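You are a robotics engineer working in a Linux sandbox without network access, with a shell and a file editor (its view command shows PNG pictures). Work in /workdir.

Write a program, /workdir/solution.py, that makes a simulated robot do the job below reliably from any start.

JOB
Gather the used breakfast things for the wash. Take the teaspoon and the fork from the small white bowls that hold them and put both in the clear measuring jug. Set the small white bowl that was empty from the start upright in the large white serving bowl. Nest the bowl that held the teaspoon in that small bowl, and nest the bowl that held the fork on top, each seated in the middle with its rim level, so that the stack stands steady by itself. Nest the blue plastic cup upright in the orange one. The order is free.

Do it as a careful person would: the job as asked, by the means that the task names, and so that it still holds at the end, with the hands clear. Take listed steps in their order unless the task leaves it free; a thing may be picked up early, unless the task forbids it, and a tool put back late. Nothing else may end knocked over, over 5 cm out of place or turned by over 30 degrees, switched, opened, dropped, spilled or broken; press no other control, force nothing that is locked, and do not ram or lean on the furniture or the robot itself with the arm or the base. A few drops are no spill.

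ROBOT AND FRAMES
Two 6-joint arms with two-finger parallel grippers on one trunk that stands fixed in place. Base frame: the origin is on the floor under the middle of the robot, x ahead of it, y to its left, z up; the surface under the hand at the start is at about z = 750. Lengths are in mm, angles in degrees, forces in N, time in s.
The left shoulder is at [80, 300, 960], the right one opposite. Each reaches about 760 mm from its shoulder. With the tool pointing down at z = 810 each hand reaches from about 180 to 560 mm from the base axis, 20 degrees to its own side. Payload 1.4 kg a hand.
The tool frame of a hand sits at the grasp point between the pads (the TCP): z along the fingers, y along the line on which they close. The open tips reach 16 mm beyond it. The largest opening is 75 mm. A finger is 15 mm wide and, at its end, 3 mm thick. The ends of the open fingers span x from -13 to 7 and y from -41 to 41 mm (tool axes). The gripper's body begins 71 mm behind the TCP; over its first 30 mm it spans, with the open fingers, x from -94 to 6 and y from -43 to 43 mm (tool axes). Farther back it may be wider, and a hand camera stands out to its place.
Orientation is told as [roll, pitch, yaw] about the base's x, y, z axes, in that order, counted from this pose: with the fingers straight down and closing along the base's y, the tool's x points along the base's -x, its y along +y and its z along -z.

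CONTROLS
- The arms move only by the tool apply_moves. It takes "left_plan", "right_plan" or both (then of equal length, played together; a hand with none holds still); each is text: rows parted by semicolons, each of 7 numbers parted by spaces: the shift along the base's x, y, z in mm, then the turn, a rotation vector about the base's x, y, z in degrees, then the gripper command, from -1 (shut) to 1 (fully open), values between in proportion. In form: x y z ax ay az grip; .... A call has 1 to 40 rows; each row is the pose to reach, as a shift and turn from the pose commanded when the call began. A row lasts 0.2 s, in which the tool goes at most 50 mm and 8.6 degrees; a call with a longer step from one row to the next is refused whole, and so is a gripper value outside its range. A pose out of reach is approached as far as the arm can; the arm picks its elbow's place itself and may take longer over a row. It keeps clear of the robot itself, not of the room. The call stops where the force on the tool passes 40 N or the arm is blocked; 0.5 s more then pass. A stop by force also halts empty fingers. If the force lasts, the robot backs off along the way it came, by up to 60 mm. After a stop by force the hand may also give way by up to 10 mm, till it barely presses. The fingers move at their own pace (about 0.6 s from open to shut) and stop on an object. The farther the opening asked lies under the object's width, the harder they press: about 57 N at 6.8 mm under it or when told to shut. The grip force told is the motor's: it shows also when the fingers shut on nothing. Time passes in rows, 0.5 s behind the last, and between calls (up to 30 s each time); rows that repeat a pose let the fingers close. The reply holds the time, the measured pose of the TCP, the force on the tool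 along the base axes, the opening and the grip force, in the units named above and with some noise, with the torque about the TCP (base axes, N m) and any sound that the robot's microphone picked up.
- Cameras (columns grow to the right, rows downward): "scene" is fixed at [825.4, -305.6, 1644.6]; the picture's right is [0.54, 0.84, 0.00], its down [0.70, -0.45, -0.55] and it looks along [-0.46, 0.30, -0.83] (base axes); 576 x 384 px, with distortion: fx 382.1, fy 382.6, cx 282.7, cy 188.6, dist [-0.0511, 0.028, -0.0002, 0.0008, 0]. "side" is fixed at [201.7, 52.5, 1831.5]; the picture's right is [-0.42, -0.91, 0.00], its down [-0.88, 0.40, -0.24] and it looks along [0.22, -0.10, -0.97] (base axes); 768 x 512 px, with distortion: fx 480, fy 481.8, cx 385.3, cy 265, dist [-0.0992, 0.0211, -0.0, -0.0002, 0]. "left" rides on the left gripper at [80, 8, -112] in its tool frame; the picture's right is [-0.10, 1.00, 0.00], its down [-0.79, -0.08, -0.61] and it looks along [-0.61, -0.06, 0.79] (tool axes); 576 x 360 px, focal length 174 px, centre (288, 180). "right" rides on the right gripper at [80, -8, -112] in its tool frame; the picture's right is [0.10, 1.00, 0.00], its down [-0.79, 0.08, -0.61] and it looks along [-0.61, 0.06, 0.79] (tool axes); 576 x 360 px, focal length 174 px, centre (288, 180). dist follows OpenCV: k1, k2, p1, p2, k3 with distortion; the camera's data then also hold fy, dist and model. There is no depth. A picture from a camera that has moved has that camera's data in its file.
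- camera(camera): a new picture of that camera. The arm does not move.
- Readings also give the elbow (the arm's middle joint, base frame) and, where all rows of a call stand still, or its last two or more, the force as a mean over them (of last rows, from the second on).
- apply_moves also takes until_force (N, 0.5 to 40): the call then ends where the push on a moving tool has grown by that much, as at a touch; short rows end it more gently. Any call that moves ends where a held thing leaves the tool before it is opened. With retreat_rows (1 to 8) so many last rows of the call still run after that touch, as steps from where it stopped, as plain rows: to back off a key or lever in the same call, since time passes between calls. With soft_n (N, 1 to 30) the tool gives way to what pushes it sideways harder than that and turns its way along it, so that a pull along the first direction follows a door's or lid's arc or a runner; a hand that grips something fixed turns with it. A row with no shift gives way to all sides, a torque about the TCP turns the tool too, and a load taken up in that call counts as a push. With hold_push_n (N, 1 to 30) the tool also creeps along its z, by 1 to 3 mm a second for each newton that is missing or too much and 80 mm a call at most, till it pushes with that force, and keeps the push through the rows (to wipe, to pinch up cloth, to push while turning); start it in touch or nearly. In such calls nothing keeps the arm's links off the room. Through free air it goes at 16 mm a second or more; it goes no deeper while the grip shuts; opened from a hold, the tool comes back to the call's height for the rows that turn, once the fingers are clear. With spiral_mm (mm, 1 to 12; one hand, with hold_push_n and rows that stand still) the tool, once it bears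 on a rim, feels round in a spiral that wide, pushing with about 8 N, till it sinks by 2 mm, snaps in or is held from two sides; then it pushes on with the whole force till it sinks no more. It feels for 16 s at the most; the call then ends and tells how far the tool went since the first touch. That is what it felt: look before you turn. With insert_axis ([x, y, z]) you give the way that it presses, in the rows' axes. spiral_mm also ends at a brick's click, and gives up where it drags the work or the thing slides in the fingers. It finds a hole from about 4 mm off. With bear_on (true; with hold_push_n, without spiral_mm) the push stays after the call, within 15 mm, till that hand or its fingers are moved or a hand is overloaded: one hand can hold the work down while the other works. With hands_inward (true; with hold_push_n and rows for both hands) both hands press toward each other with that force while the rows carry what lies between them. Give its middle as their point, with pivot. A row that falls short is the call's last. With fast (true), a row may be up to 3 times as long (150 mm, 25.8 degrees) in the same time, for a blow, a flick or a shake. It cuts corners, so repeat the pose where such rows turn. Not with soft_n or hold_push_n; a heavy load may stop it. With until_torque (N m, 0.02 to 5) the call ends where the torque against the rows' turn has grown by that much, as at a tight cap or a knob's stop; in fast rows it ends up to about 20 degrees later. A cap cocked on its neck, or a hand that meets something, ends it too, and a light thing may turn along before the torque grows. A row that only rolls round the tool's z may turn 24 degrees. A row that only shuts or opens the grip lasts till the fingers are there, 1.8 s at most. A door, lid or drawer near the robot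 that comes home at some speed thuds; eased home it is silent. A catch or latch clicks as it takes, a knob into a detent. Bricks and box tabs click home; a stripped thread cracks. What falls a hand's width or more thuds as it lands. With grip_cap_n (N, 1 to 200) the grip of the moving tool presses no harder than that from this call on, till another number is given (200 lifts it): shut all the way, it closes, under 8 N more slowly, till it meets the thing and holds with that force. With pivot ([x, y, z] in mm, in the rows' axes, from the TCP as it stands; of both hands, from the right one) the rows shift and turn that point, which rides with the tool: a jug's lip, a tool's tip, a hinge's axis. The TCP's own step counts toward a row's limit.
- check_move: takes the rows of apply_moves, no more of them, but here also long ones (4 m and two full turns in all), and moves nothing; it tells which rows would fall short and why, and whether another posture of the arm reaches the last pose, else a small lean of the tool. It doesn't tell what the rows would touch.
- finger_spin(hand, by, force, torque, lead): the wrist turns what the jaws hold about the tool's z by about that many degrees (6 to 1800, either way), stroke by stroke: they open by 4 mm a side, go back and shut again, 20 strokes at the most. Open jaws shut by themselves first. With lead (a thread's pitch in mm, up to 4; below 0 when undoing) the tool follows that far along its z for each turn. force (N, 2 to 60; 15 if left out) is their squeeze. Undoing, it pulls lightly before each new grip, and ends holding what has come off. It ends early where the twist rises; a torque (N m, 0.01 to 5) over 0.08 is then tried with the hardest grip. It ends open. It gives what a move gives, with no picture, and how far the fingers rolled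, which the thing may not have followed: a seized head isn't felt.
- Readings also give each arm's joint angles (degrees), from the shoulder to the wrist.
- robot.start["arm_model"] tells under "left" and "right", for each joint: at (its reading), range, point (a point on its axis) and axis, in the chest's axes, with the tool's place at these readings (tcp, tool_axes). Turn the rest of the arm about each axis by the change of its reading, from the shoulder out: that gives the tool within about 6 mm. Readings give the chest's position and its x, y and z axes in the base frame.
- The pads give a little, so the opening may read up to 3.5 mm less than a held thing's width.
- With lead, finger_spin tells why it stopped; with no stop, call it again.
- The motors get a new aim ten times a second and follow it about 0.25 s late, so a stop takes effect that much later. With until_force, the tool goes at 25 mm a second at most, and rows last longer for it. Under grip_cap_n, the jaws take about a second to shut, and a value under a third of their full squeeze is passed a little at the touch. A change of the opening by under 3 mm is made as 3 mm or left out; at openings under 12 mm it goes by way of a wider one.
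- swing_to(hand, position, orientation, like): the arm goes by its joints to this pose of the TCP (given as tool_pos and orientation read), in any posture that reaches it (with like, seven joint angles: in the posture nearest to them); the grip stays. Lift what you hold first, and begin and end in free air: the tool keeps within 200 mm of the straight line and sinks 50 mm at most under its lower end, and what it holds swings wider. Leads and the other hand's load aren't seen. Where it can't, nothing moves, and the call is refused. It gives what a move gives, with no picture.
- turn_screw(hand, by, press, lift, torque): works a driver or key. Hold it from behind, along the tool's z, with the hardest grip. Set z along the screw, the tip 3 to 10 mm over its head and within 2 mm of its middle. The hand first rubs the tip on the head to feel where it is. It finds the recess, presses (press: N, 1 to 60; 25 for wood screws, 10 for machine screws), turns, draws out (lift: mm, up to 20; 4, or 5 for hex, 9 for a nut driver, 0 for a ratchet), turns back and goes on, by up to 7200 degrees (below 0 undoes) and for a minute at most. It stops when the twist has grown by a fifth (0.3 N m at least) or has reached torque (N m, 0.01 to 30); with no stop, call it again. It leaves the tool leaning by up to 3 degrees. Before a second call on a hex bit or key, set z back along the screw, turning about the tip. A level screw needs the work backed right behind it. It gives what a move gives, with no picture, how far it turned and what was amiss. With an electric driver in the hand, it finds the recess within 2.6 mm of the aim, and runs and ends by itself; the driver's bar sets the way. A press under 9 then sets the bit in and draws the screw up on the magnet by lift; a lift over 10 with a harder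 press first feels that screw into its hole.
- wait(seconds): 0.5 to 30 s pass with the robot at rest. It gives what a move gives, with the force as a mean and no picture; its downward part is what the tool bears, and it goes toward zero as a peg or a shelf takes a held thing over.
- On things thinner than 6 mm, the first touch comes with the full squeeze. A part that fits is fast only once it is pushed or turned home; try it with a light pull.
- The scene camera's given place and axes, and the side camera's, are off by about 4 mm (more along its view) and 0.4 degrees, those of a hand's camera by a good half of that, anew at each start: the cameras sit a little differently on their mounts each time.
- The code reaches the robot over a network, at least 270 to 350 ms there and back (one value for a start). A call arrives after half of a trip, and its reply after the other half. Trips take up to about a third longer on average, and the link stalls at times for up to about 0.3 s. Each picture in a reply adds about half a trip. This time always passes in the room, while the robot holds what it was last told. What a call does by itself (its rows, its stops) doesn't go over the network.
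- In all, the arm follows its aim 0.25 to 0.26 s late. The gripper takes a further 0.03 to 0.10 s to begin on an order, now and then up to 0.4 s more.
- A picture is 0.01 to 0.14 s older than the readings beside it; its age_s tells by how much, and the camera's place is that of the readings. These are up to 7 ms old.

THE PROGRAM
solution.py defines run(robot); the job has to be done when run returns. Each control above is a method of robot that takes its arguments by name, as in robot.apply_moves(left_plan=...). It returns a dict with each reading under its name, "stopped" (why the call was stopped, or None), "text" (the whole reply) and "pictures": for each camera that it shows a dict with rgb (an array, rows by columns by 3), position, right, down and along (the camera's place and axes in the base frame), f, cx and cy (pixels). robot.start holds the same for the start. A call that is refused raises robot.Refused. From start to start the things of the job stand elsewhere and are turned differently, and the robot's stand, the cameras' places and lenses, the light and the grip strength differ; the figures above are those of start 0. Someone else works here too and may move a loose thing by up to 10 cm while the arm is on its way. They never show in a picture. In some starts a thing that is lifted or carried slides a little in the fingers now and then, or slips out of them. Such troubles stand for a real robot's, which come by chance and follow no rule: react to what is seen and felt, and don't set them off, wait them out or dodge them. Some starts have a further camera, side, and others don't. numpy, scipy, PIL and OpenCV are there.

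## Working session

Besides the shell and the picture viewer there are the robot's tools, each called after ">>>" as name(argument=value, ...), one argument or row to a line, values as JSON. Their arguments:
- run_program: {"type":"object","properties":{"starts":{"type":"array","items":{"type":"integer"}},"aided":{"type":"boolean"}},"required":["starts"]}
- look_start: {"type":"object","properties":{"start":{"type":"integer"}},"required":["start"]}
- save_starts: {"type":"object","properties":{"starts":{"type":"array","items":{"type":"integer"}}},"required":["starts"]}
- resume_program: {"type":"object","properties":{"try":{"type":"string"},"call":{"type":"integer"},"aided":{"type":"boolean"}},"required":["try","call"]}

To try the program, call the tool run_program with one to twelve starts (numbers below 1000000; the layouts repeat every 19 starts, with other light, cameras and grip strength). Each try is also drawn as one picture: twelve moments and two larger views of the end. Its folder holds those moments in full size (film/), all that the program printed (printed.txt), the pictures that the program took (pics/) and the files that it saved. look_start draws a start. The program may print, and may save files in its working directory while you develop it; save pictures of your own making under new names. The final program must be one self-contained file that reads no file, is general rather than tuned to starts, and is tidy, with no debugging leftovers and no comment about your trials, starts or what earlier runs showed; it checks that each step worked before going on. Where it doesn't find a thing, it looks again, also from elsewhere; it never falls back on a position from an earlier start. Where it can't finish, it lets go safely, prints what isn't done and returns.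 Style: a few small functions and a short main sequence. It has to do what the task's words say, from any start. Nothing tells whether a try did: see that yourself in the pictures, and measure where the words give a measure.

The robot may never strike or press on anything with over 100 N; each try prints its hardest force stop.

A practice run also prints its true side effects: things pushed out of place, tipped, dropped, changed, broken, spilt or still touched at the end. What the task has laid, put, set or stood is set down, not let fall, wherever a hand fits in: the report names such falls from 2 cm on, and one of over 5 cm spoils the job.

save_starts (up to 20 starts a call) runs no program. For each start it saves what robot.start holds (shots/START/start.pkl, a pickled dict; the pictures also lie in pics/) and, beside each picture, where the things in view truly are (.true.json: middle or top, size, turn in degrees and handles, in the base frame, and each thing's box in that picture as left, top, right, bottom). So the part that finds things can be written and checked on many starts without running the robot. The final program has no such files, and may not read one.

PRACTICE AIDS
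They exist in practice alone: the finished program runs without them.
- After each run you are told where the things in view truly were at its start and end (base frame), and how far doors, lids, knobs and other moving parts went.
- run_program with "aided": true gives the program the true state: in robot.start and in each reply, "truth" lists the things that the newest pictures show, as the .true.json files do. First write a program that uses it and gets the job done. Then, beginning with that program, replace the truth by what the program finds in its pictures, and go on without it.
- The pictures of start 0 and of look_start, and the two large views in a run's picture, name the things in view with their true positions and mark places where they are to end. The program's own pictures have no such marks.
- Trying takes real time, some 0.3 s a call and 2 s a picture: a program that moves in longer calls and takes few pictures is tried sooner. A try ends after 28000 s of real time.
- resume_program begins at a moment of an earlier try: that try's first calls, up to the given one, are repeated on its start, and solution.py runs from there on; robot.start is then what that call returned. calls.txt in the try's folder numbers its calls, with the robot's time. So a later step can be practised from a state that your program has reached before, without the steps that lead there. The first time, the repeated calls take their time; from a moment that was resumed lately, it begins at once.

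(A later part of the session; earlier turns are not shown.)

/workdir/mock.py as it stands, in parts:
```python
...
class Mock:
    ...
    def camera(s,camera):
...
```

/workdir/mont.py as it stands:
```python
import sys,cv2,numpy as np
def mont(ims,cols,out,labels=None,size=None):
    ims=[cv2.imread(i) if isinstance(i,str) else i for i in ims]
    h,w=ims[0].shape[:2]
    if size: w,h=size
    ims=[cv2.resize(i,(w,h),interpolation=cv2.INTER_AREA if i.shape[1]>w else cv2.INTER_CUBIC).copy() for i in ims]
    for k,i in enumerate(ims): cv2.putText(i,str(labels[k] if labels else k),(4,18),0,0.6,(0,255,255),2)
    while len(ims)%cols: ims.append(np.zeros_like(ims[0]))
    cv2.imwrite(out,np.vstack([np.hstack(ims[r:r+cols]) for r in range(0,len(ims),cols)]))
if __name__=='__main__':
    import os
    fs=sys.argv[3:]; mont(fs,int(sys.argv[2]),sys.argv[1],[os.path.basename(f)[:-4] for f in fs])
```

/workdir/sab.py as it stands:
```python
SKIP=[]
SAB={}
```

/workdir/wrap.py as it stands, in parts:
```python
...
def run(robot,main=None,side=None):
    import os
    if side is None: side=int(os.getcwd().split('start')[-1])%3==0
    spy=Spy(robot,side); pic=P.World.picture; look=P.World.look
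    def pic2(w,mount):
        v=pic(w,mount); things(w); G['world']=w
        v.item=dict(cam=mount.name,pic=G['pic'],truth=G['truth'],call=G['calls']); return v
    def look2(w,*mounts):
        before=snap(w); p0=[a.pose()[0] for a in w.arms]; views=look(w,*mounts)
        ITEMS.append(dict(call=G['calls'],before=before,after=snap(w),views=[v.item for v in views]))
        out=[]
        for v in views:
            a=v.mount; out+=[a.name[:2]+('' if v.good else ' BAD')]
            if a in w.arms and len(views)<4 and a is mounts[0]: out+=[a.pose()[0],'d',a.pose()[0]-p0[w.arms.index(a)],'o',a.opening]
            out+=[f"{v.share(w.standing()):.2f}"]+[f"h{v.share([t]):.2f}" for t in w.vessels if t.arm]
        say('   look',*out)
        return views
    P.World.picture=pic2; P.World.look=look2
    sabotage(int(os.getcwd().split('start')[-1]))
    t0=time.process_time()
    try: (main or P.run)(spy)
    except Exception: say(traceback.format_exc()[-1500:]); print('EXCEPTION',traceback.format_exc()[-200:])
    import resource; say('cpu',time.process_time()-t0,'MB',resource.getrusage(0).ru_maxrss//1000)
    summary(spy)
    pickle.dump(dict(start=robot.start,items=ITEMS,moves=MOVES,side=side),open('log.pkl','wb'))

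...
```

View /tmp/m.png

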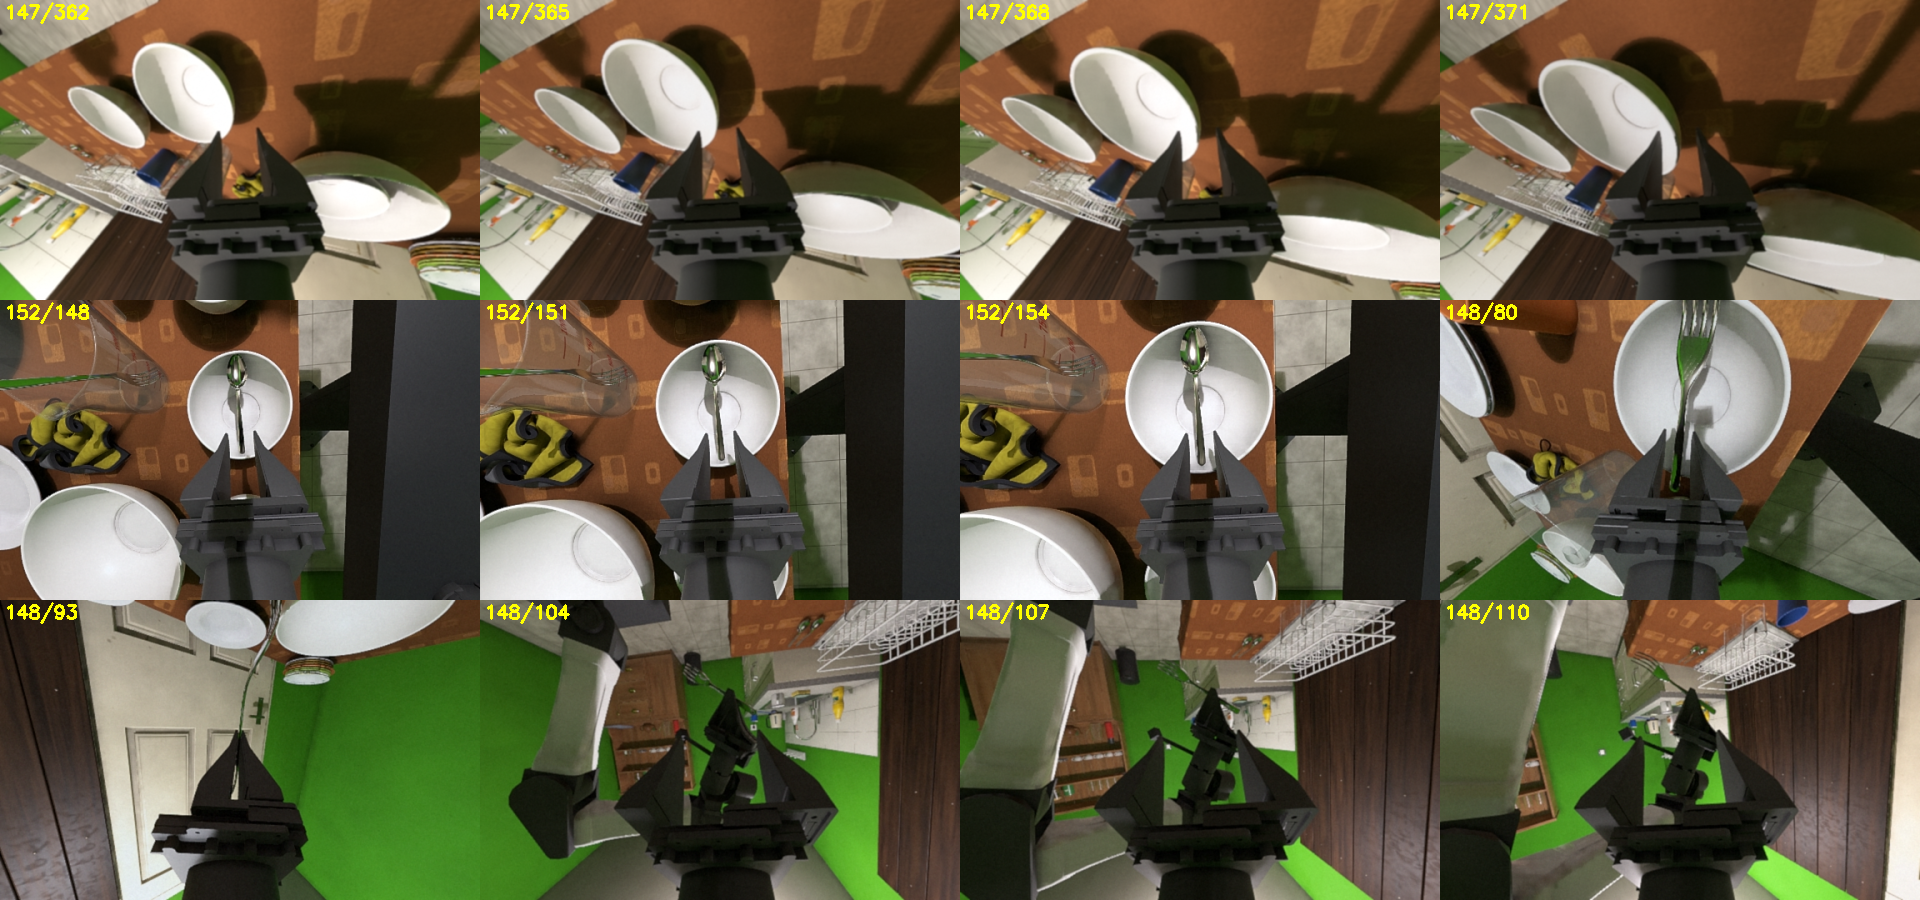

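>>> run_program(
  starts=[155,156,157,158,159,160,161,162,163,164],
)

```text
start 155: the program ran to its end; ended at 663 s after 465 calls; force stops 0; side effects: none; picture: runs/047_start155/film.png
truly, at the start (base frame, mm): teaspoon middle [380.0, 29.0, 814.0], turned -90.0 degrees; measuring jug middle [560.0, -45.0, 822.0], turned -90.0 degrees; fork middle [400.0, -180.0, 828.0], turned -90.0 degrees; cereal bowl middle [380.0, 240.0, 784.0], turned -90.0 degrees; serving bowl middle [600.0, 250.0, 800.0], turned -90.0 degrees; cereal bowl middle [380.0, 30.0, 784.0], turned -90.0 degrees; cereal bowl top [380.0, 240.0, 758.0], turned -90.0 degrees; cereal bowl middle [400.0, -180.0, 784.0], turned -90.0 degrees; bowl top [380.0, 30.0, 758.0], turned -90.0 degrees; plastic cup middle [538.0, -295.0, 800.0], turned 132.0 degrees; plastic beaker top [661.0, -255.0, 754.0], turned 92.0 degrees; plastic cup middle [661.0, -255.0, 800.0], turned 92.0 degrees; tumbler middle [610.0, -475.0, 796.0], turned -90.0 degrees; tumbler middle [622.0, -568.0, 796.0], turned -90.0 degrees; microfibre cloth middle [715.0, 64.0, 768.0], its own corners [[606.0, 96.0, 755.0], [715.0, 60.0, 753.0], [763.0, 23.0, 753.0], [717.0, 60.0, 791.0]], 31% lying open
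truly, at the end (base frame, mm): teaspoon middle [563.0, -40.0, 804.0], turned 170.0 degrees; measuring jug middle [560.0, -45.0, 822.0], turned -90.0 degrees; fork middle [571.0, -16.0, 838.0], turned -145.0 degrees; cereal bowl middle [599.0, 252.0, 792.0], turned -20.0 degrees; serving bowl middle [600.0, 250.0, 800.0], turned -90.0 degrees; cereal bowl middle [598.0, 255.0, 817.0], turned -25.0 degrees; cereal bowl top [599.0, 252.0, 766.0], turned -20.0 degrees; cereal bowl middle [598.0, 254.0, 841.0], turned -70.0 degrees; bowl top [598.0, 255.0, 791.0], turned -25.0 degrees; plastic cup middle [664.0, -255.0, 844.0], turned 66.0 degrees; plastic beaker top [664.0, -256.0, 754.0], turned 92.0 degrees

start 156: the program ran to its end; ended at 705 s after 467 calls; force stops 0; side effects: none; picture: runs/047_start156/film.png
truly, at the start (base frame, mm): teaspoon middle [380.0, 29.0, 814.0], turned -90.0 degrees; measuring jug middle [560.0, -45.0, 822.0], turned -90.0 degrees; fork middle [400.0, -180.0, 828.0], turned -90.0 degrees; cereal bowl middle [380.0, 240.0, 784.0], turned -90.0 degrees; serving bowl middle [600.0, 250.0, 800.0], turned -90.0 degrees; cereal bowl middle [380.0, 30.0, 784.0], turned -90.0 degrees; cereal bowl top [380.0, 240.0, 758.0], turned -90.0 degrees; cereal bowl middle [400.0, -180.0, 784.0], turned -90.0 degrees; bowl top [380.0, 30.0, 758.0], turned -90.0 degrees; plastic cup middle [567.0, -257.0, 800.0], turned 34.0 degrees; tumbler middle [610.0, -475.0, 796.0], turned -90.0 degrees; plastic cup middle [670.0, -180.0, 800.0], turned -90.0 degrees; tumbler middle [622.0, -568.0, 796.0], turned -90.0 degrees; microfibre cloth middle [715.0, 64.0, 768.0], its own corners [[606.0, 96.0, 755.0], [715.0, 60.0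, 753.0], [763.0, 23.0, 753.0], [717.0, 60.0, 791.0]], 31% lying open
truly, at the end (base frame, mm): teaspoon middle [563.0, -30.0, 805.0], turned 155.0 degrees; measuring jug middle [560.0, -45.0, 822.0], turned -90.0 degrees; fork middle [573.0, -15.0, 839.0], turned -146.0 degrees; cereal bowl middle [601.0, 251.0, 792.0], turned -20.0 degrees; serving bowl middle [600.0, 250.0, 800.0], turned -90.0 degrees; cereal bowl middle [600.0, 250.0, 817.0], turned -41.0 degrees; cereal bowl top [601.0, 251.0, 766.0], turned -20.0 degrees; cereal bowl middle [597.0, 252.0, 841.0], turned -76.0 degrees; bowl top [600.0, 250.0, 791.0], turned -41.0 degrees; plastic cup middle [676.0, -178.0, 845.0], turned 5.0 degrees; plastic beaker top [676.0, -177.0, 754.0], turned -98.0 degrees

start 157: the program ran to its end; ended at 712 s after 464 calls; force stops 0; side effects: none; picture: runs/047_start157/film.png
truly, at the start (base frame, mm): teaspoon middle [430.0, 79.0, 814.0], turned -90.0 degrees; measuring jug middle [642.0, -40.0, 822.0], turned -2.0 degrees; fork middle [450.0, -130.0, 828.0], turned -90.0 degrees; cereal bowl middle [430.0, 290.0, 784.0], turned -90.0 degrees; serving bowl middle [650.0, 300.0, 800.0], turned -90.0 degrees; cereal bowl middle [430.0, 80.0, 784.0], turned -90.0 degrees; cereal bowl top [430.0, 290.0, 758.0], turned -90.0 degrees; cereal bowl middle [450.0, -130.0, 784.0], turned -90.0 degrees; bowl top [430.0, 80.0, 758.0], turned -90.0 degrees; plastic cup middle [581.0, -238.0, 800.0], turned -179.0 degrees; plastic beaker top [706.0, -166.0, 754.0], turned 70.0 degrees; tumbler middle [660.0, -425.0, 796.0], turned -90.0 degrees; plastic cup middle [706.0, -166.0, 800.0], turned 70.0 degrees; tumbler middle [672.0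, -518.0, 796.0], turned -90.0 degrees; microfibre cloth middle [765.0, 114.0, 768.0], its own corners [[656.0, 146.0, 755.0], [765.0, 110.0, 753.0], [813.0, 73.0, 753.0], [767.0, 110.0, 791.0]], 31% lying open
truly, at the end (base frame, mm): teaspoon middle [626.0, -46.0, 806.0], turned 151.0 degrees; measuring jug middle [641.0, -40.0, 822.0], turned -2.0 degrees; fork middle [638.0, -29.0, 837.0], turned -151.0 degrees; cereal bowl middle [651.0, 302.0, 792.0], turned 5.0 degrees; serving bowl middle [650.0, 300.0, 800.0], turned -90.0 degrees; cereal bowl middle [650.0, 304.0, 817.0], turned 18.0 degrees; cereal bowl middle [651.0, 303.0, 841.0], turned -25.0 degrees; bowl top [650.0, 304.0, 791.0], turned 18.0 degrees; plastic cup middle [708.0, -165.0, 846.0], turned 131.0 degrees; plastic beaker top [708.0, -165.0, 754.0], turned 71.0 degrees

start 158: the program ran to its end; ended at 729 s after 492 calls; force stops 0; side effects: none; picture: runs/047_start158/film.png
truly, at the start (base frame, mm): teaspoon middle [380.0, -71.0, 814.0], turned -90.0 degrees; measuring jug middle [560.0, -145.0, 822.0], turned -90.0 degrees; fork middle [400.0, -280.0, 828.0], turned -90.0 degrees; cereal bowl middle [380.0, 140.0, 784.0], turned -90.0 degrees; serving bowl middle [600.0, 150.0, 800.0], turned -90.0 degrees; cereal bowl middle [380.0, -70.0, 784.0], turned -90.0 degrees; cereal bowl top [380.0, 140.0, 758.0], turned -90.0 degrees; cereal bowl middle [400.0, -280.0, 784.0], turned -90.0 degrees; bowl top [380.0, -70.0, 758.0], turned -90.0 degrees; plastic cup middle [637.0, -448.0, 800.0], turned 8.0 degrees; plastic beaker top [670.0, -280.0, 754.0], turned -90.0 degrees; plastic cup middle [670.0, -280.0, 800.0], turned -90.0 degrees; tumbler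 middle [610.0, -575.0, 796.0], turned -90.0 degrees; hanging loop middle [754.0, -104.0, 753.0]; microfibre cloth middle [715.0, -36.0, 768.0], its own corners [[606.0, -4.0, 755.0], [715.0, -40.0, 753.0], [763.0, -77.0, 753.0], [717.0, -40.0, 791.0]], 31% lying open; tumbler middle [622.0, -668.0, 796.0], turned -90.0 degrees
truly, at the end (base frame, mm): teaspoon middle [562.0, -117.0, 807.0], turned 177.0 degrees; measuring jug middle [557.0, -146.0, 822.0], turned -93.0 degrees; fork middle [569.0, -129.0, 836.0], turned -162.0 degrees; cereal bowl middle [600.0, 150.0, 792.0], turned -33.0 degrees; serving bowl middle [600.0, 150.0, 800.0], turned -90.0 degrees; cereal bowl middle [598.0, 147.0, 817.0], turned -41.0 degrees; cereal bowl middle [597.0, 148.0, 841.0], turned -87.0 degrees; bowl top [598.0, 147.0, 791.0], turned -41.0 degrees; plastic cup middle [673.0, -278.0, 844.0], turned 58.0 degrees; plastic beaker top [673.0, -278.0, 754.0], turned -91.0 degrees

start 159: the program ran to its end; ended at 706 s after 470 calls; force stops 0; side effects: none; picture: runs/047_start159/film.png
truly, at the start (base frame, mm): teaspoon middle [380.0, 79.0, 814.0], turned -90.0 degrees; measuring jug middle [560.0, 5.0, 822.0], turned -90.0 degrees; fork middle [400.0, -130.0, 828.0], turned -90.0 degrees; cereal bowl middle [380.0, 290.0, 784.0], turned -90.0 degrees; serving bowl middle [600.0, 300.0, 800.0], turned -90.0 degrees; cereal bowl middle [380.0, 80.0, 784.0], turned -90.0 degrees; cereal bowl top [380.0, 290.0, 758.0], turned -90.0 degrees; cereal bowl middle [400.0, -130.0, 784.0], turned -90.0 degrees; bowl top [380.0, 80.0, 758.0], turned -90.0 degrees; plastic cup middle [541.0, -255.0, 800.0], turned -136.0 degrees; plastic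 beaker top [657.0, -161.0, 754.0], turned 110.0 degrees; tumbler middle [610.0, -425.0, 796.0], turned -90.0 degrees; plastic cup middle [657.0, -161.0, 800.0], turned 110.0 degrees; tumbler middle [622.0, -518.0, 796.0], turned -90.0 degrees; microfibre cloth middle [715.0, 114.0, 768.0], its own corners [[606.0, 146.0, 755.0], [715.0, 110.0, 753.0], [763.0, 73.0, 753.0], [717.0, 110.0, 791.0]], 31% lying open
truly, at the end (base frame, mm): teaspoon middle [555.0, 13.0, 806.0], turned 120.0 degrees; measuring jug middle [560.0, 5.0, 822.0], turned -90.0 degrees; fork middle [568.0, 29.0, 836.0], turned -144.0 degrees; cereal bowl middle [598.0, 301.0, 792.0], turned -25.0 degrees; serving bowl middle [600.0, 300.0, 800.0], turned -90.0 degrees; cereal bowl middle [598.0, 299.0, 817.0], turned -38.0 degrees; cereal bowl middle [596.0, 297.0, 841.0], turned -75.0 degrees; bowl top [598.0, 299.0, 791.0], turned -38.0 degrees; plastic cup middle [663.0, -159.0, 845.0], turned 167.0 degrees; plastic beaker top [663.0, -159.0, 754.0], turned 112.0 degrees; tumbler middle [610.0, -425.0, 796.0], turned -90.0 degrees

start 160: the program ran to its end; ended at 701 s after 462 calls; force stops 0; side effects: none; picture: runs/047_start160/film.png
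truly, at the start (base frame, mm): teaspoon middle [330.0, -71.0, 814.0], turned -90.0 degrees; measuring jug middle [504.0, -192.0, 822.0], turned -89.0 degrees; fork middle [350.0, -280.0, 828.0], turned -90.0 degrees; cereal bowl middle [330.0, 140.0, 784.0], turned -90.0 degrees; serving bowl middle [550.0, 150.0, 800.0], turned -90.0 degrees; cereal bowl middle [330.0, -70.0, 784.0], turned -90.0 degrees; cereal bowl top [330.0, 140.0, 758.0], turned -90.0 degrees; cereal bowl middle [350.0, -280.0, 784.0], turned -90.0 degrees; bowl top [330.0, -70.0, 758.0], turned -90.0 degrees; plastic cup middle [485.0, -414.0, 800.0], turned -116.0 degrees; plastic beaker top [607.0, -338.0, 754.0], turned -98.0 degrees; plastic cup middle [607.0, -338.0, 800.0], turned -98.0 degrees; tumbler middle [560.0, -575.0, 796.0], turned -90.0 degrees; hanging loop middle [704.0, -104.0, 753.0]; microfibre cloth middle [665.0, -36.0, 768.0], its own corners [[556.0, -4.0, 755.0], [665.0, -40.0, 753.0], [713.0, -77.0, 753.0], [667.0, -40.0, 791.0]], 31% lying open; tumbler middle [572.0, -668.0, 796.0], turned -90.0 degrees
truly, at the end (base frame, mm): teaspoon middle [492.0, -154.0, 817.0], turned -144.0 degrees; measuring jug middle [504.0, -192.0, 822.0], turned -89.0 degrees; fork middle [514.0, -170.0, 836.0], turned -164.0 degrees; cereal bowl middle [549.0, 153.0, 792.0], turned -59.0 degrees; serving bowl middle [550.0, 150.0, 800.0], turned -90.0 degrees; cereal bowl middle [548.0, 154.0, 817.0], turned -71.0 degrees; cereal bowl top [549.0, 153.0, 766.0], turned -59.0 degrees; cereal bowl middle [549.0, 153.0, 841.0], turned -92.0 degrees; bowl top [548.0, 154.0, 791.0], turned -71.0 degrees; plastic cup middle [611.0, -338.0, 846.0], turned -84.0 degrees; plastic beaker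 top [611.0, -338.0, 754.0], turned -100.0 degrees; plastic cup middle [611.0, -338.0, 800.0], turned -100.0 degrees

start 161: the program ran to its end; ended at 676 s after 465 calls; force stops 0; side effects: none; picture: runs/047_start161/film.png
truly, at the start (base frame, mm): teaspoon middle [430.0, 79.0, 814.0], turned -90.0 degrees; measuring jug middle [591.0, 50.0, 822.0], turned 89.0 degrees; fork middle [450.0, -130.0, 828.0], turned -90.0 degrees; cereal bowl middle [430.0, 290.0, 784.0], turned -90.0 degrees; serving bowl middle [650.0, 300.0, 800.0], turned -90.0 degrees; cereal bowl middle [430.0, 80.0, 784.0], turned -90.0 degrees; cereal bowl top [430.0, 290.0, 758.0], turned -90.0 degrees; cereal bowl middle [450.0, -130.0, 784.0], turned -90.0 degrees; bowl top [430.0, 80.0, 758.0], turned -90.0 degrees; plastic cup middle [570.0, -291.0, 800.0], turned 28.0 degrees; plastic beaker top [711.0, -192.0, 754.0], turned -87.0 degrees; tumbler middle [660.0, -425.0, 796.0], turned -90.0 degrees; plastic cup middle [711.0, -192.0, 800.0], turned -87.0 degrees; tumbler middle [672.0, -518.0, 796.0], turned -90.0 degrees; microfibre cloth middle [765.0, 114.0, 768.0], its own corners [[656.0, 146.0, 755.0], [765.0, 110.0, 753.0], [813.0, 73.0, 753.0], [767.0, 110.0, 791.0]], 31% lying open
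truly, at the end (base frame, mm): teaspoon middle [592.0, 23.0, 810.0], turned 170.0 degrees; measuring jug middle [591.0, 50.0, 822.0], turned 89.0 degrees; fork middle [599.0, 43.0, 836.0], turned -150.0 degrees; cereal bowl middle [651.0, 302.0, 792.0], turned -9.0 degrees; serving bowl middle [650.0, 300.0, 800.0], turned -90.0 degrees; cereal bowl middle [653.0, 302.0, 817.0], turned -11.0 degrees; cereal bowl middle [655.0, 302.0, 841.0], turned -50.0 degrees; bowl top [653.0, 302.0, 791.0], turned -11.0 degrees; plastic cup middle [716.0, -189.0, 846.0], turned -22.0 degrees; plastic beaker top [716.0, -189.0, 754.0], turned -83.0 degrees

start 162: the program ran to its end; ended at 711 s after 489 calls; force stops 0; side effects: none; picture: runs/047_start162/film.png
truly, at the start (base frame, mm): teaspoon middle [380.0, -71.0, 814.0], turned -90.0 degrees; measuring jug middle [552.0, -104.0, 822.0], turned 92.0 degrees; fork middle [400.0, -280.0, 828.0], turned -90.0 degrees; cereal bowl middle [380.0, 140.0, 784.0], turned -90.0 degrees; serving bowl middle [600.0, 150.0, 800.0], turned -90.0 degrees; cereal bowl middle [380.0, -70.0, 784.0], turned -90.0 degrees; cereal bowl top [380.0, 140.0, 758.0], turned -90.0 degrees; cereal bowl middle [400.0, -280.0, 784.0], turned -90.0 degrees; bowl top [380.0, -70.0, 758.0], turned -90.0 degrees; plastic cup middle [538.0, -326.0, 800.0], turned 53.0 degrees; plastic beaker top [670.0, -280.0, 754.0], turned -90.0 degrees; plastic cup middle [670.0, -280.0, 800.0], turned -90.0 degrees; tumbler middle [610.0, -575.0, 796.0], turned -90.0 degrees; hanging loop middle [754.0, -104.0, 753.0]; microfibre cloth middle [715.0, -36.0, 768.0], its own corners [[606.0, -4.0, 755.0], [715.0, -40.0, 753.0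], [763.0, -77.0, 753.0], [717.0, -40.0, 791.0]], 31% lying open; tumbler middle [622.0, -668.0, 796.0], turned -90.0 degrees
truly, at the end (base frame, mm): teaspoon middle [552.0, -111.0, 806.0], turned -174.0 degrees; measuring jug middle [550.0, -106.0, 822.0], turned 88.0 degrees; fork middle [561.0, -118.0, 835.0], turned -154.0 degrees; cereal bowl middle [599.0, 151.0, 792.0], turned -37.0 degrees; serving bowl middle [600.0, 150.0, 800.0], turned -90.0 degrees; cereal bowl middle [603.0, 152.0, 817.0], turned -20.0 degrees; cereal bowl middle [602.0, 150.0, 841.0], turned -30.0 degrees; bowl top [603.0, 152.0, 791.0], turned -20.0 degrees; plastic cup middle [671.0, -281.0, 844.0], turned -7.0 degrees; plastic beaker top [671.0, -280.0, 754.0], turned -87.0 degrees

start 163: the program ran to its end; ended at 666 s after 465 calls; force stops 0; side effects: none; picture: runs/047_start163/film.png
truly, at the start (base frame, mm): teaspoon middle [430.0, -21.0, 814.0], turned -90.0 degrees; measuring jug middle [610.0, -95.0, 822.0], turned -90.0 degrees; fork middle [450.0, -230.0, 828.0], turned -90.0 degrees; cereal bowl middle [430.0, 190.0, 784.0], turned -90.0 degrees; serving bowl middle [650.0, 200.0, 800.0], turned -90.0 degrees; cereal bowl middle [430.0, -20.0, 784.0], turned -90.0 degrees; cereal bowl top [430.0, 190.0, 758.0], turned -90.0 degrees; cereal bowl middle [450.0, -230.0, 784.0], turned -90.0 degrees; bowl top [430.0, -20.0, 758.0], turned -90.0 degrees; plastic cup middle [570.0, -454.0, 800.0], turned 86.0 degrees; plastic beaker top [641.0, -236.0, 754.0], turned -89.0 degrees; plastic cup middle [641.0, -236.0, 800.0], turned -89.0 degrees; tumbler middle [660.0, -525.0, 796.0], turned -90.0 degrees; tumbler middle [672.0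, -618.0, 796.0], turned -90.0 degrees
truly, at the end (base frame, mm): teaspoon middle [615.0, -71.0, 806.0], turned 167.0 degrees; measuring jug middle [610.0, -95.0, 822.0], turned -91.0 degrees; fork middle [622.0, -81.0, 836.0], turned -169.0 degrees; cereal bowl middle [651.0, 205.0, 792.0], turned -3.0 degrees; serving bowl middle [650.0, 200.0, 800.0], turned -90.0 degrees; cereal bowl middle [652.0, 206.0, 817.0], turned 3.0 degrees; cereal bowl top [651.0, 205.0, 766.0], turned -3.0 degrees; cereal bowl middle [650.0, 204.0, 841.0], turned -48.0 degrees; bowl top [652.0, 206.0, 791.0], turned 3.0 degrees; plastic cup middle [644.0, -236.0, 845.0], turned 73.0 degrees; plastic beaker top [644.0, -236.0, 754.0], turned -89.0 degrees

start 164: the program ran to its end; ended at 1054 s after 623 calls; force stops 0; side effects: fork on the floor; fork was dropped, not set down; picture: runs/047_start164/film.png
truly, at the start (base frame, mm): teaspoon middle [430.0, -21.0, 814.0], turned -90.0 degrees; measuring jug middle [642.0, -111.0, 822.0], turned 171.0 degrees; fork middle [450.0, -230.0, 828.0], turned -90.0 degrees; cereal bowl middle [430.0, 190.0, 784.0], turned -90.0 degrees; serving bowl middle [650.0, 200.0, 800.0], turned -90.0 degrees; cereal bowl middle [430.0, -20.0, 784.0], turned -90.0 degrees; cereal bowl top [430.0, 190.0, 758.0], turned -90.0 degrees; cereal bowl middle [450.0, -230.0, 784.0], turned -90.0 degrees; bowl top [430.0, -20.0, 758.0], turned -90.0 degrees; plastic cup middle [583.0, -243.0, 800.0], turned -15.0 degrees; plastic beaker top [711.0, -272.0, 754.0], turned 96.0 degrees; plastic cup middle [711.0, -272.0, 800.0], turned 96.0 degrees; tumbler middle [660.0, -525.0, 796.0], turned -90.0 degrees; tumbler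 middle [672.0, -618.0, 796.0], turned -90.0 degrees
truly, at the end (base frame, mm): teaspoon middle [671.0, -134.0, 807.0], turned -163.0 degrees; measuring jug middle [641.0, -111.0, 822.0], turned 172.0 degrees; fork middle [395.0, -198.0, 2.0], turned 48.0 degrees; cereal bowl middle [652.0, 199.0, 792.0], turned -9.0 degrees; serving bowl middle [650.0, 200.0, 800.0], turned -90.0 degrees; cereal bowl middle [654.0, 200.0, 817.0], turned -21.0 degrees; cereal bowl top [652.0, 199.0, 766.0], turned -9.0 degrees; cereal bowl middle [656.0, 201.0, 841.0], turned -29.0 degrees; bowl top [654.0, 200.0, 791.0], turned -21.0 degrees; plastic cup middle [716.0, -272.0, 844.0], turned -64.0 degrees; plastic beaker top [716.0, -272.0, 754.0], turned 93.0 degrees
Not done: the fork into the jug.
```

```bash
cd /workdir; cmp solution.py runs/047_start164/solution.py && cp solution.py solution_v17.py; python3 - <<'E'
import glob,os
for s in (158,162,164):
    d=f'runs/047_start{s}'
    seq=''.join({'scene':'S','side':'s','left':'l','right':'r'}[f.split('_')[-1][:-4]] for f in sorted(glob.glob(d+'/pics/*.png')))
    print(s,seq.replace('Sslr','|').replace('Slr','|').replace('Ss','.').replace('S','.'))
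print(' '.join(os.path.basename(f)[:-4] for f in sorted(glob.glob('runs/047_start164/pics/*.png'))[:75]))
E
sed -n 50,120p runs/047_start164/calls.txt | awk '{printf "%s:%s:%s  ", $1,$2,substr($4,1,3)}'
```

```text
158 lr...||rrrllrrrr|rrrr|r.r.r.r.r.|rr|rrrr|r.r.r.r.r.|rr|lllll.|l.l.l.l.l.||l|rllllll.|l.l.l.l.l.||llllll.|l.l.l.l.l.||rrrrrr.|r.r.r.r.r.|
162 lr...||rrrllrrrr|rrrr|r.r.r.r.r.|rr|rrrr|r.r.r.r.r.|rr|ll|llllll.|l.l.l.l.l.||lllll.|l.l.l.l.l.||llllll.|l.l.l.l.l.||rrrrrr.|r.r.r.r.r.|
164 lr...||rrrllrrrr|rrrr|rrrrrrrrlllr|lllr|lllr|lllr|lllr|rrrrr||lllr|r.r.r.r.r.|rr|lllll.|l.l.l.l.l.l.||lllll.|l.l.l.l.l.||llllll.|l.l.l.l.l.||rrrrr.|r.r.r.r.r.|||||||
000_left 000_right 000_scene 000_side 001_scene 002_side 008_scene 009_side 010_scene 011_side 012_left 013_right 014_scene 015_side 016_left 017_right 021_right 025_right 029_right 036_left 039_left 046_right 050_right 054_right 058_right 062_scene 063_side 064_left 065_right 070_right 074_right 077_right 081_right 092_scene 093_side 094_left 095_right 098_right 102_right 106_right 109_right 113_right 116_right 119_right 123_right 134_left 137_left 141_left 142_right 147_scene 148_side 149_left 150_right 153_left 156_left 160_left 161_right 168_scene 169_side 170_left 171_right 174_left 177_left 181_left 182_right 186_scene 187_side 188_left 189_right 192_left 195_left 198_left 200_right 206_scene 207_side
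50:109.2:cam  51:109.8:cam  52:110.3:cam  53:110.9:cam  54:122.8:app  55:123.8:app  56:124.9:app  57:125.3:cam  58:128.4:app  59:129.5:app  60:129.9:cam  61:133.4:app  62:134.5:app  63:134.9:cam  64:138.3:app  65:139.4:app  66:139.8:cam  67:143.8:app  68:145.8:app  69:147.5:app  70:148.7:app  71:150.3:app  72:151.4:app  73:155.6:app  74:156.7:app  75:157.1:cam  76:157.6:cam  77:158.2:cam  78:158.7:cam  79:163.3:app  80:164.4:app  81:164.8:cam  82:167.7:app  83:168.8:app  84:169.2:cam  85:195.4:app  86:196.6:app  87:197.0:cam  88:200.0:app  89:201.1:app  90:201.5:cam  91:213.5:app  92:214.6:app  93:215.0:cam  94:218.4:app  95:219.5:app  96:219.8:cam  97:223.2:app  98:224.3:app  99:224.7:cam  100:228.5:app  101:229.7:app  102:230.1:cam  103:234.1:app  104:236.0:app  105:237.1:app  106:238.8:app  107:239.9:app  108:243.5:app  109:244.6:app  110:249.9:app  111:251.0:app  112:251.4:cam  113:253.9:app  114:255.1:app  115:255.4:cam  116:258.0:app  117:259.1:app  118:259.5:cam  119:260.2:cam  120:265.7:app  
```

View /workdir/runs/047_start164/film.png

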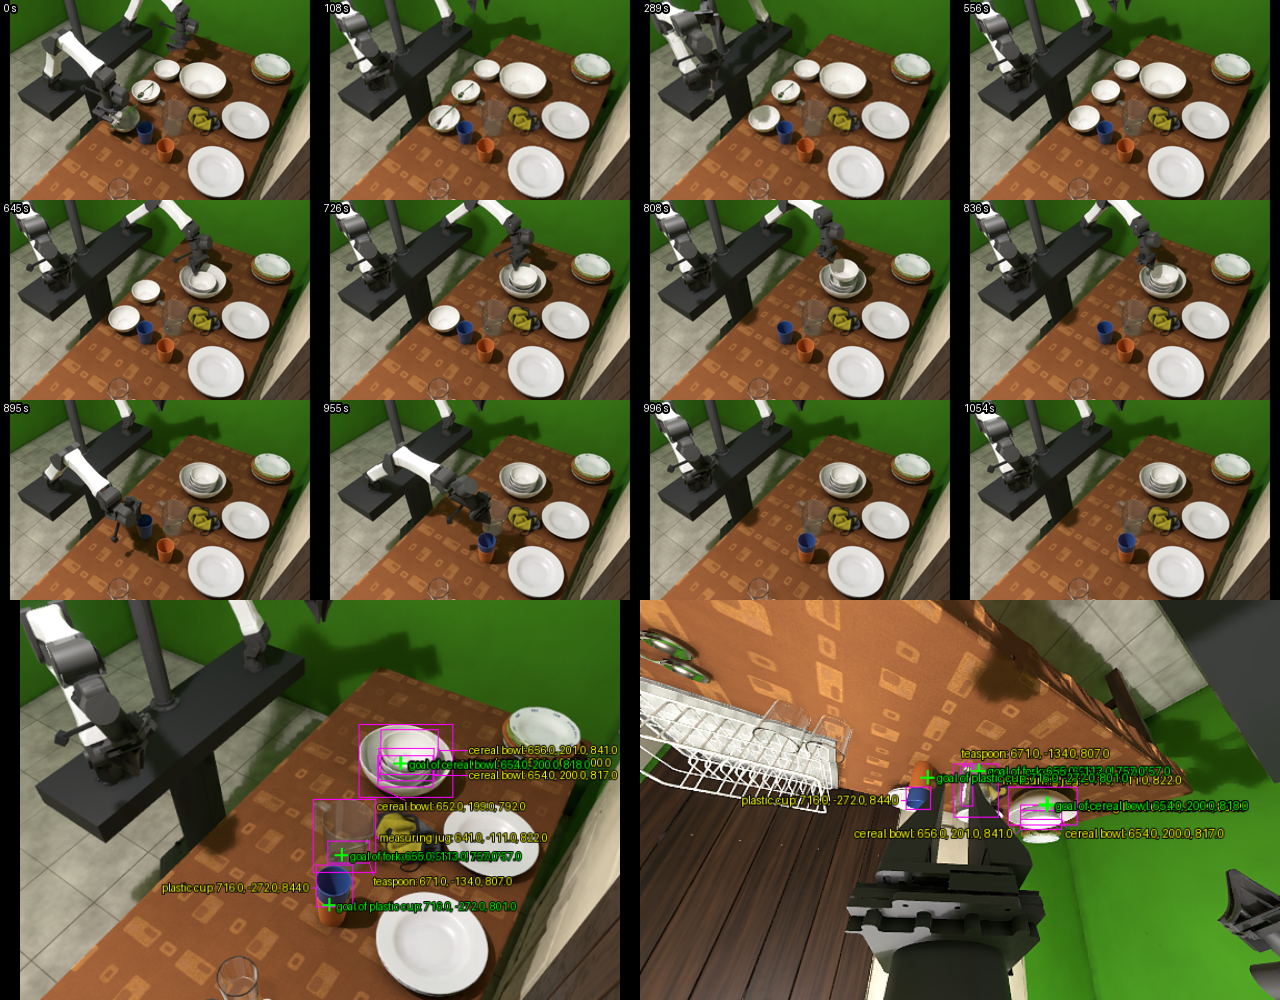

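```bash
cd /workdir; python3 - <<'E'
import glob,os
from mont import mont
d='runs/047_start164/pics/'
print(' '.join(os.path.basename(f)[:-4] for f in sorted(glob.glob(d+'*.png'))[73:105]))
n='081_right 093_side 098_right 106_right 116_right 123_right 134_left 137_left 141_left 142_right 147_scene 148_side 156_left 161_right 169_side 177_left 187_side 195_left 207_side'.split()
fs=[d+x+'.png' for x in n]+[f for f in sorted(glob.glob(d+'*side.png')) if 210<int(os.path.basename(f)[:3])<260][:1]
mont(fs,4,'/tmp/m.png',[os.path.basename(f)[:-4] for f in fs],size=(500,320))
E
sed -n 120,225p runs/047_start164/calls.txt | awk '{printf "%s:%s:%s  ", $1,$2,substr($4,1,3)}'
```

```text
206_scene 207_side 208_left 209_right 212_left 215_left 218_left 219_right 230_scene 231_side 232_left 233_right 236_right 239_right 243_right 246_right 249_right 258_scene 259_side 260_left 261_right 264_scene 265_side 266_left 267_right 270_left 273_left 276_left 277_right 283_scene 284_side 285_left
120:265.7:app  121:271.3:app  122:272.4:app  123:272.7:cam  124:273.3:cam  125:273.9:cam  126:274.5:cam  127:281.3:app  128:282.4:app  129:282.8:cam  130:285.3:app  131:286.4:app  132:286.8:cam  133:289.4:app  134:290.5:app  135:291.0:cam  136:291.8:cam  137:297.2:app  138:302.8:app  139:303.9:app  140:305.6:app  141:306.6:app  142:307.1:cam  143:307.6:cam  144:308.2:cam  145:308.8:cam  146:315.8:app  147:316.8:app  148:317.2:cam  149:319.7:app  150:320.8:app  151:321.1:cam  152:323.6:app  153:324.7:app  154:325.1:cam  155:325.8:cam  156:331.3:app  157:336.8:app  158:337.9:app  159:338.3:cam  160:338.8:cam  161:339.4:cam  162:340.0:cam  163:346.8:app  164:348.0:app  165:348.4:cam  166:351.1:app  167:352.1:app  168:352.5:cam  169:354.6:app  170:355.8:app  171:356.1:cam  172:356.9:cam  173:362.6:app  174:367.9:app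  175:369.0:app  176:370.8:app  177:371.9:app  178:372.3:cam  179:372.9:cam  180:373.5:cam  181:374.0:cam  182:380.9:app  183:382.0:app  184:382.4:cam  185:384.9:app  186:386.1:app  187:386.5:cam  188:389.1:app  189:390.4:app  190:390.8:cam  191:391.7:cam  192:397.0:app  193:398.2:app  194:399.3:app  195:400.5:app  196:401.6:app  197:402.9:app  198:404.0:app  199:409.7:app  200:410.8:app  201:411.2:cam  202:411.7:cam  203:412.3:cam  204:413.0:cam  205:423.7:app  206:424.8:app  207:425.2:cam  208:428.6:app  209:429.7:app  210:430.1:cam  211:433.3:app  212:434.5:app  213:434.8:cam  214:438.1:app  215:439.2:app  216:439.6:cam  217:443.6:app  218:444.7:app  219:445.1:cam  220:449.1:app  221:451.1:app  222:452.2:app  223:453.9:app  224:455.0:app  225:460.1:app  
```

View /tmp/m.png

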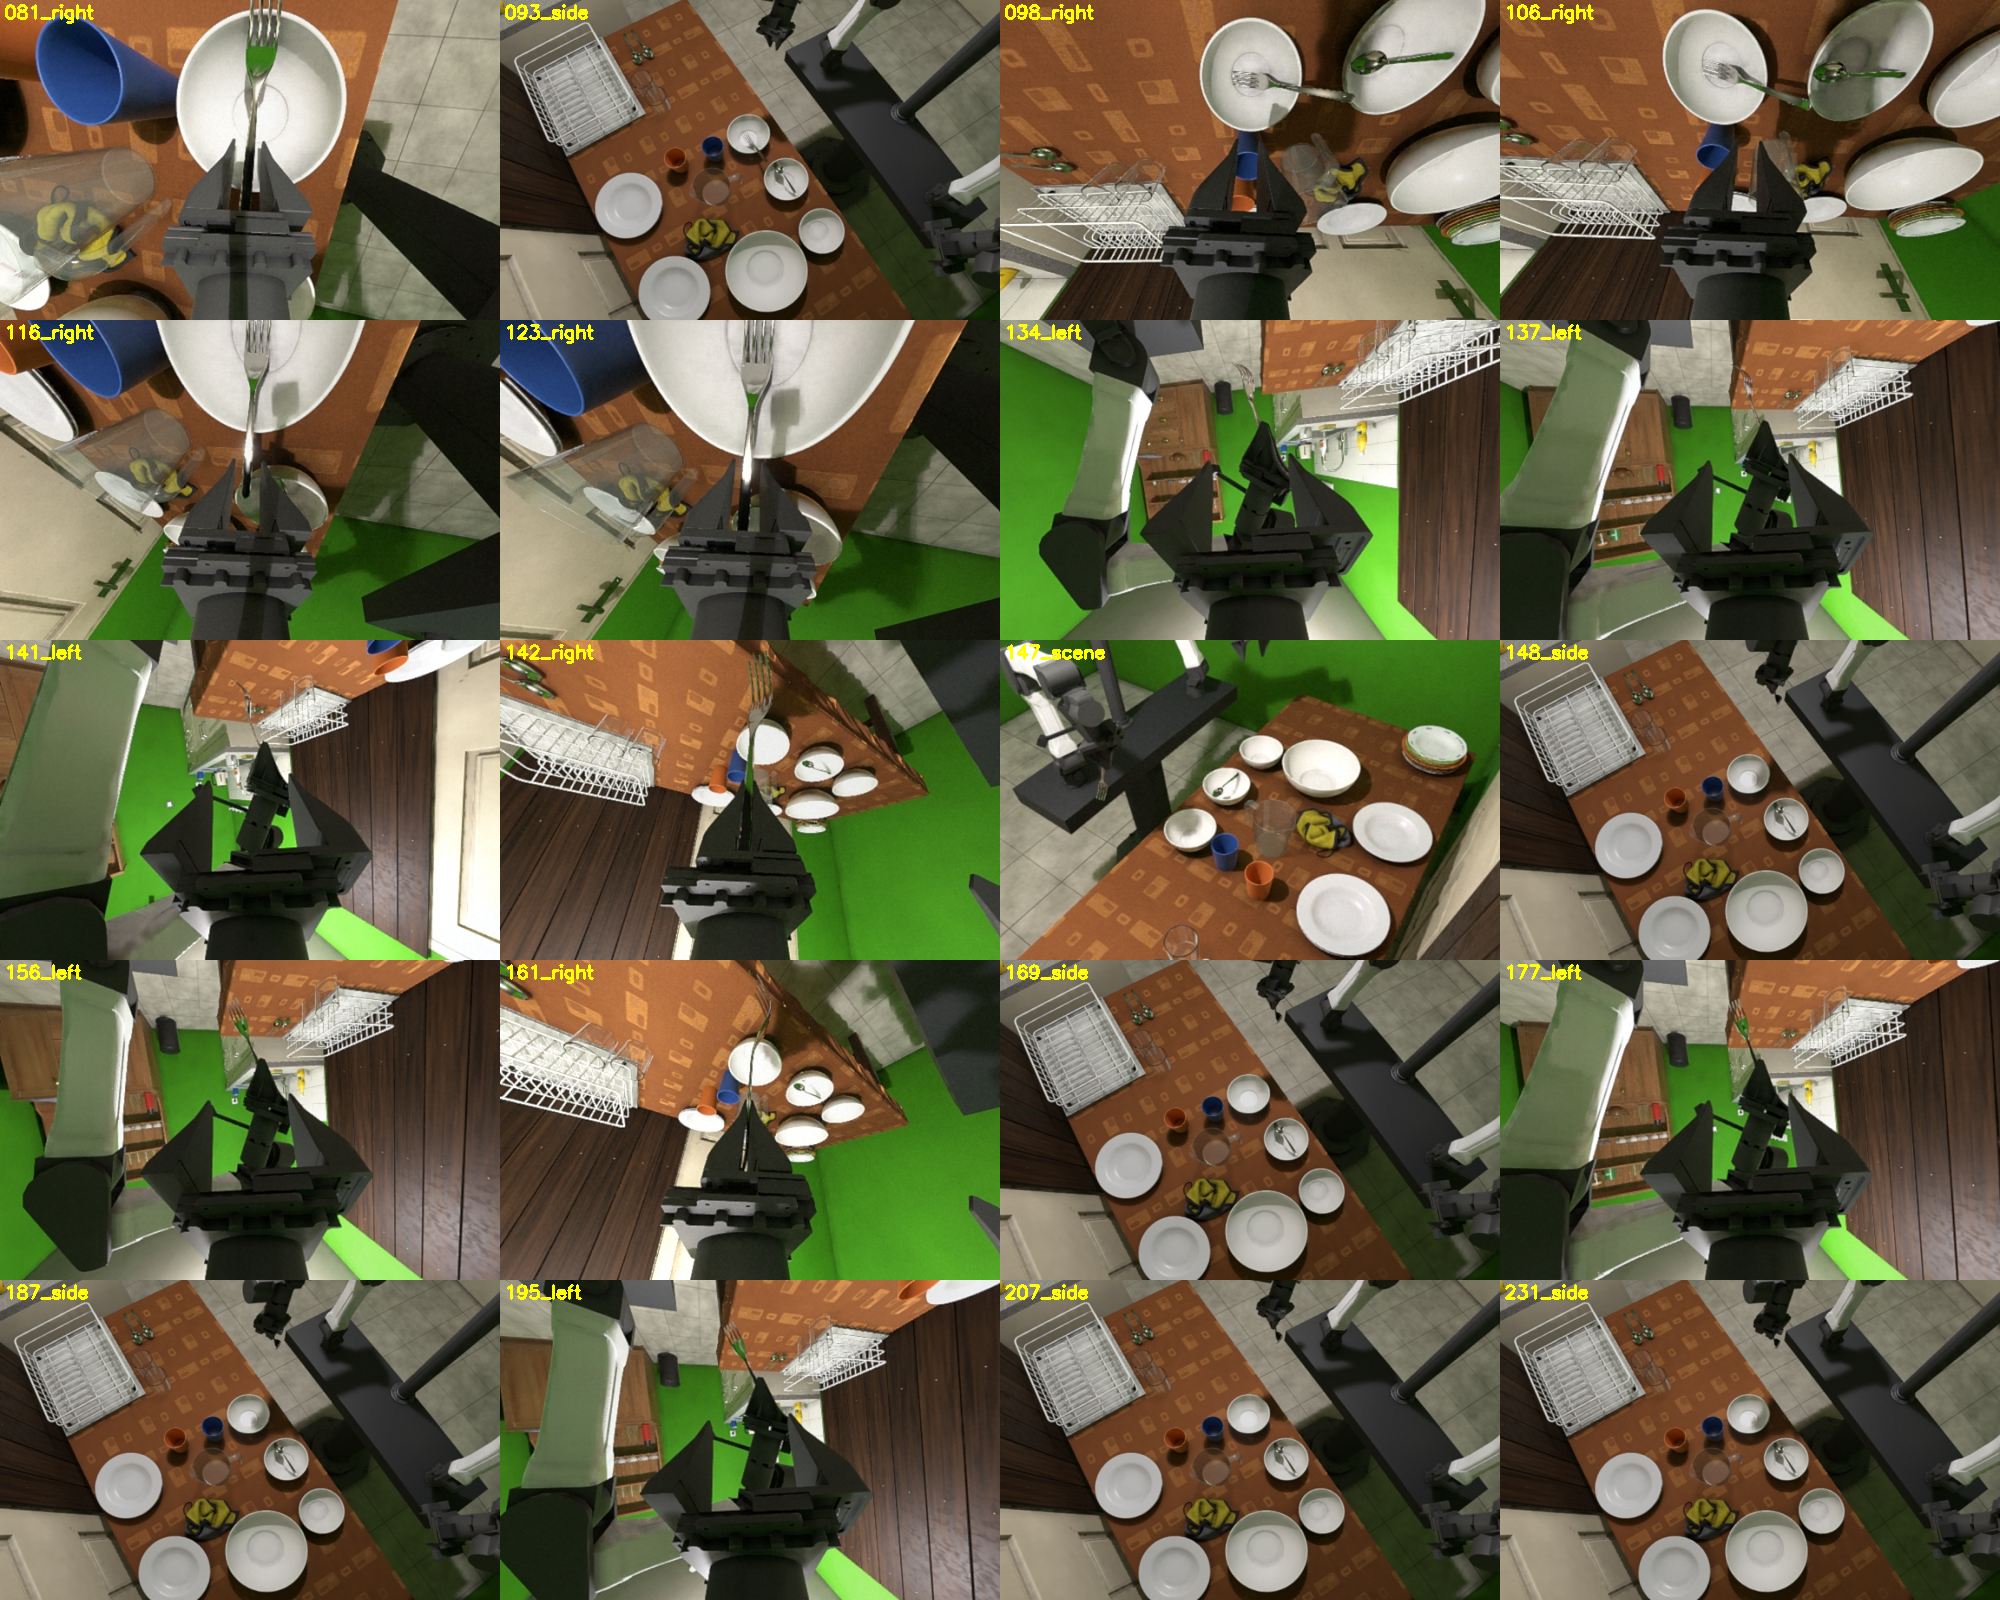

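```bash
cd /workdir; sed -i "s/if side is None: side=int(os.getcwd().split('start')\[-1\])%3==0/if side is None: side=True/" wrap.py; grep -n "side is None" wrap.py; printf 'SKIP=[]\nSAB={}\nCAP=145\n' > sab.py; python3 build.py dev; cat lg.sh
```

```text
41:    if side is None: side=True
# lg.sh RUN from to [width]
f=runs/$1/dbg.txt; [ -f $f ] || f=/tmp/mock_start$1/dbg.txt
awk -v a=$2 -v b=$3 '($1+0>=a && $1+0<=b) || $1!~/^[0-9]/' $f | grep -v "${5:-settle\| shows \|travel}" | sed 's/  */ /g; s/\[ /[/g; s/ \]/]/g' | cut -c1-${4:-150}
```

>>> run_program(
  starts=[164],
  aided=true,
)

```text
start 164: the program ran to its end; ended at 268 s after 146 calls; force stops 0; side effects: teaspoon is still touched; picture: runs/048_start164/film.png
truly, at the start (base frame, mm): teaspoon middle [430.0, -21.0, 814.0], turned -90.0 degrees; measuring jug middle [642.0, -111.0, 822.0], turned 171.0 degrees; fork middle [450.0, -230.0, 828.0], turned -90.0 degrees; cereal bowl middle [430.0, 190.0, 784.0], turned -90.0 degrees; serving bowl middle [650.0, 200.0, 800.0], turned -90.0 degrees; cereal bowl middle [430.0, -20.0, 784.0], turned -90.0 degrees; cereal bowl top [430.0, 190.0, 758.0], turned -90.0 degrees; cereal bowl middle [450.0, -230.0, 784.0], turned -90.0 degrees; bowl top [430.0, -20.0, 758.0], turned -90.0 degrees; plastic cup middle [583.0, -243.0, 800.0], turned -15.0 degrees; plastic beaker top [711.0, -272.0, 754.0], turned 96.0 degrees; plastic cup middle [711.0, -272.0, 800.0], turned 96.0 degrees; tumbler middle [660.0, -525.0, 796.0], turned -90.0 degrees; tumbler middle [672.0, -618.0, 796.0], turned -90.0 degrees
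truly, at the end (base frame, mm): teaspoon middle [431.0, -24.0, 855.0], turned -90.0 degrees; measuring jug middle [642.0, -111.0, 822.0], turned 171.0 degrees; fork middle [666.0, -108.0, 835.0], turned -155.0 degrees; cereal bowl middle [430.0, 190.0, 784.0], turned -90.0 degrees; serving bowl middle [650.0, 200.0, 800.0], turned -90.0 degrees; cereal bowl middle [427.0, -19.0, 784.0], turned -96.0 degrees; cereal bowl top [430.0, 190.0, 758.0], turned -90.0 degrees; cereal bowl middle [450.0, -230.0, 784.0], turned -90.0 degrees; bowl top [427.0, -19.0, 758.0], turned -96.0 degrees; plastic cup middle [583.0, -243.0, 800.0], turned -15.0 degrees; plastic beaker top [711.0, -272.0, 754.0], turned 96.0 degrees; microfibre cloth middle [765.0, 14.0, 768.0], its own corners [[656.0, 46.0, 755.0], [765.0, 10.0, 753.0], [813.0, -27.0, 753.0], [767.0, 10.0, 791.0]], 31% lying open; hanging loop middle [804.0, -54.0, 753.0]; plastic cup middle [711.0, -272.0, 800.0], turned 96.0 degrees
EXCEPTION an})
  File "/workdir/wrap.py", line 19, in f
    if G['calls']>getattr(sab,'CAP',900): raise RuntimeError('cap')
                                          ^^^^^^^^^^^^^^^^^^^^^^^^^
RuntimeError: cap

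calls 146 BAD 0 stops 0 |
```

```bash
cd /workdir; cat > solution.py <<'E'
import pickle
def run(robot):
    print(robot.start['text'][:1800])
    for c in ('scene','side'):
        r=robot.camera(camera=c)
        print([t for t in r.get('truth',[]) if t['name']=='fork'])
E
```

```text
(no output)
```

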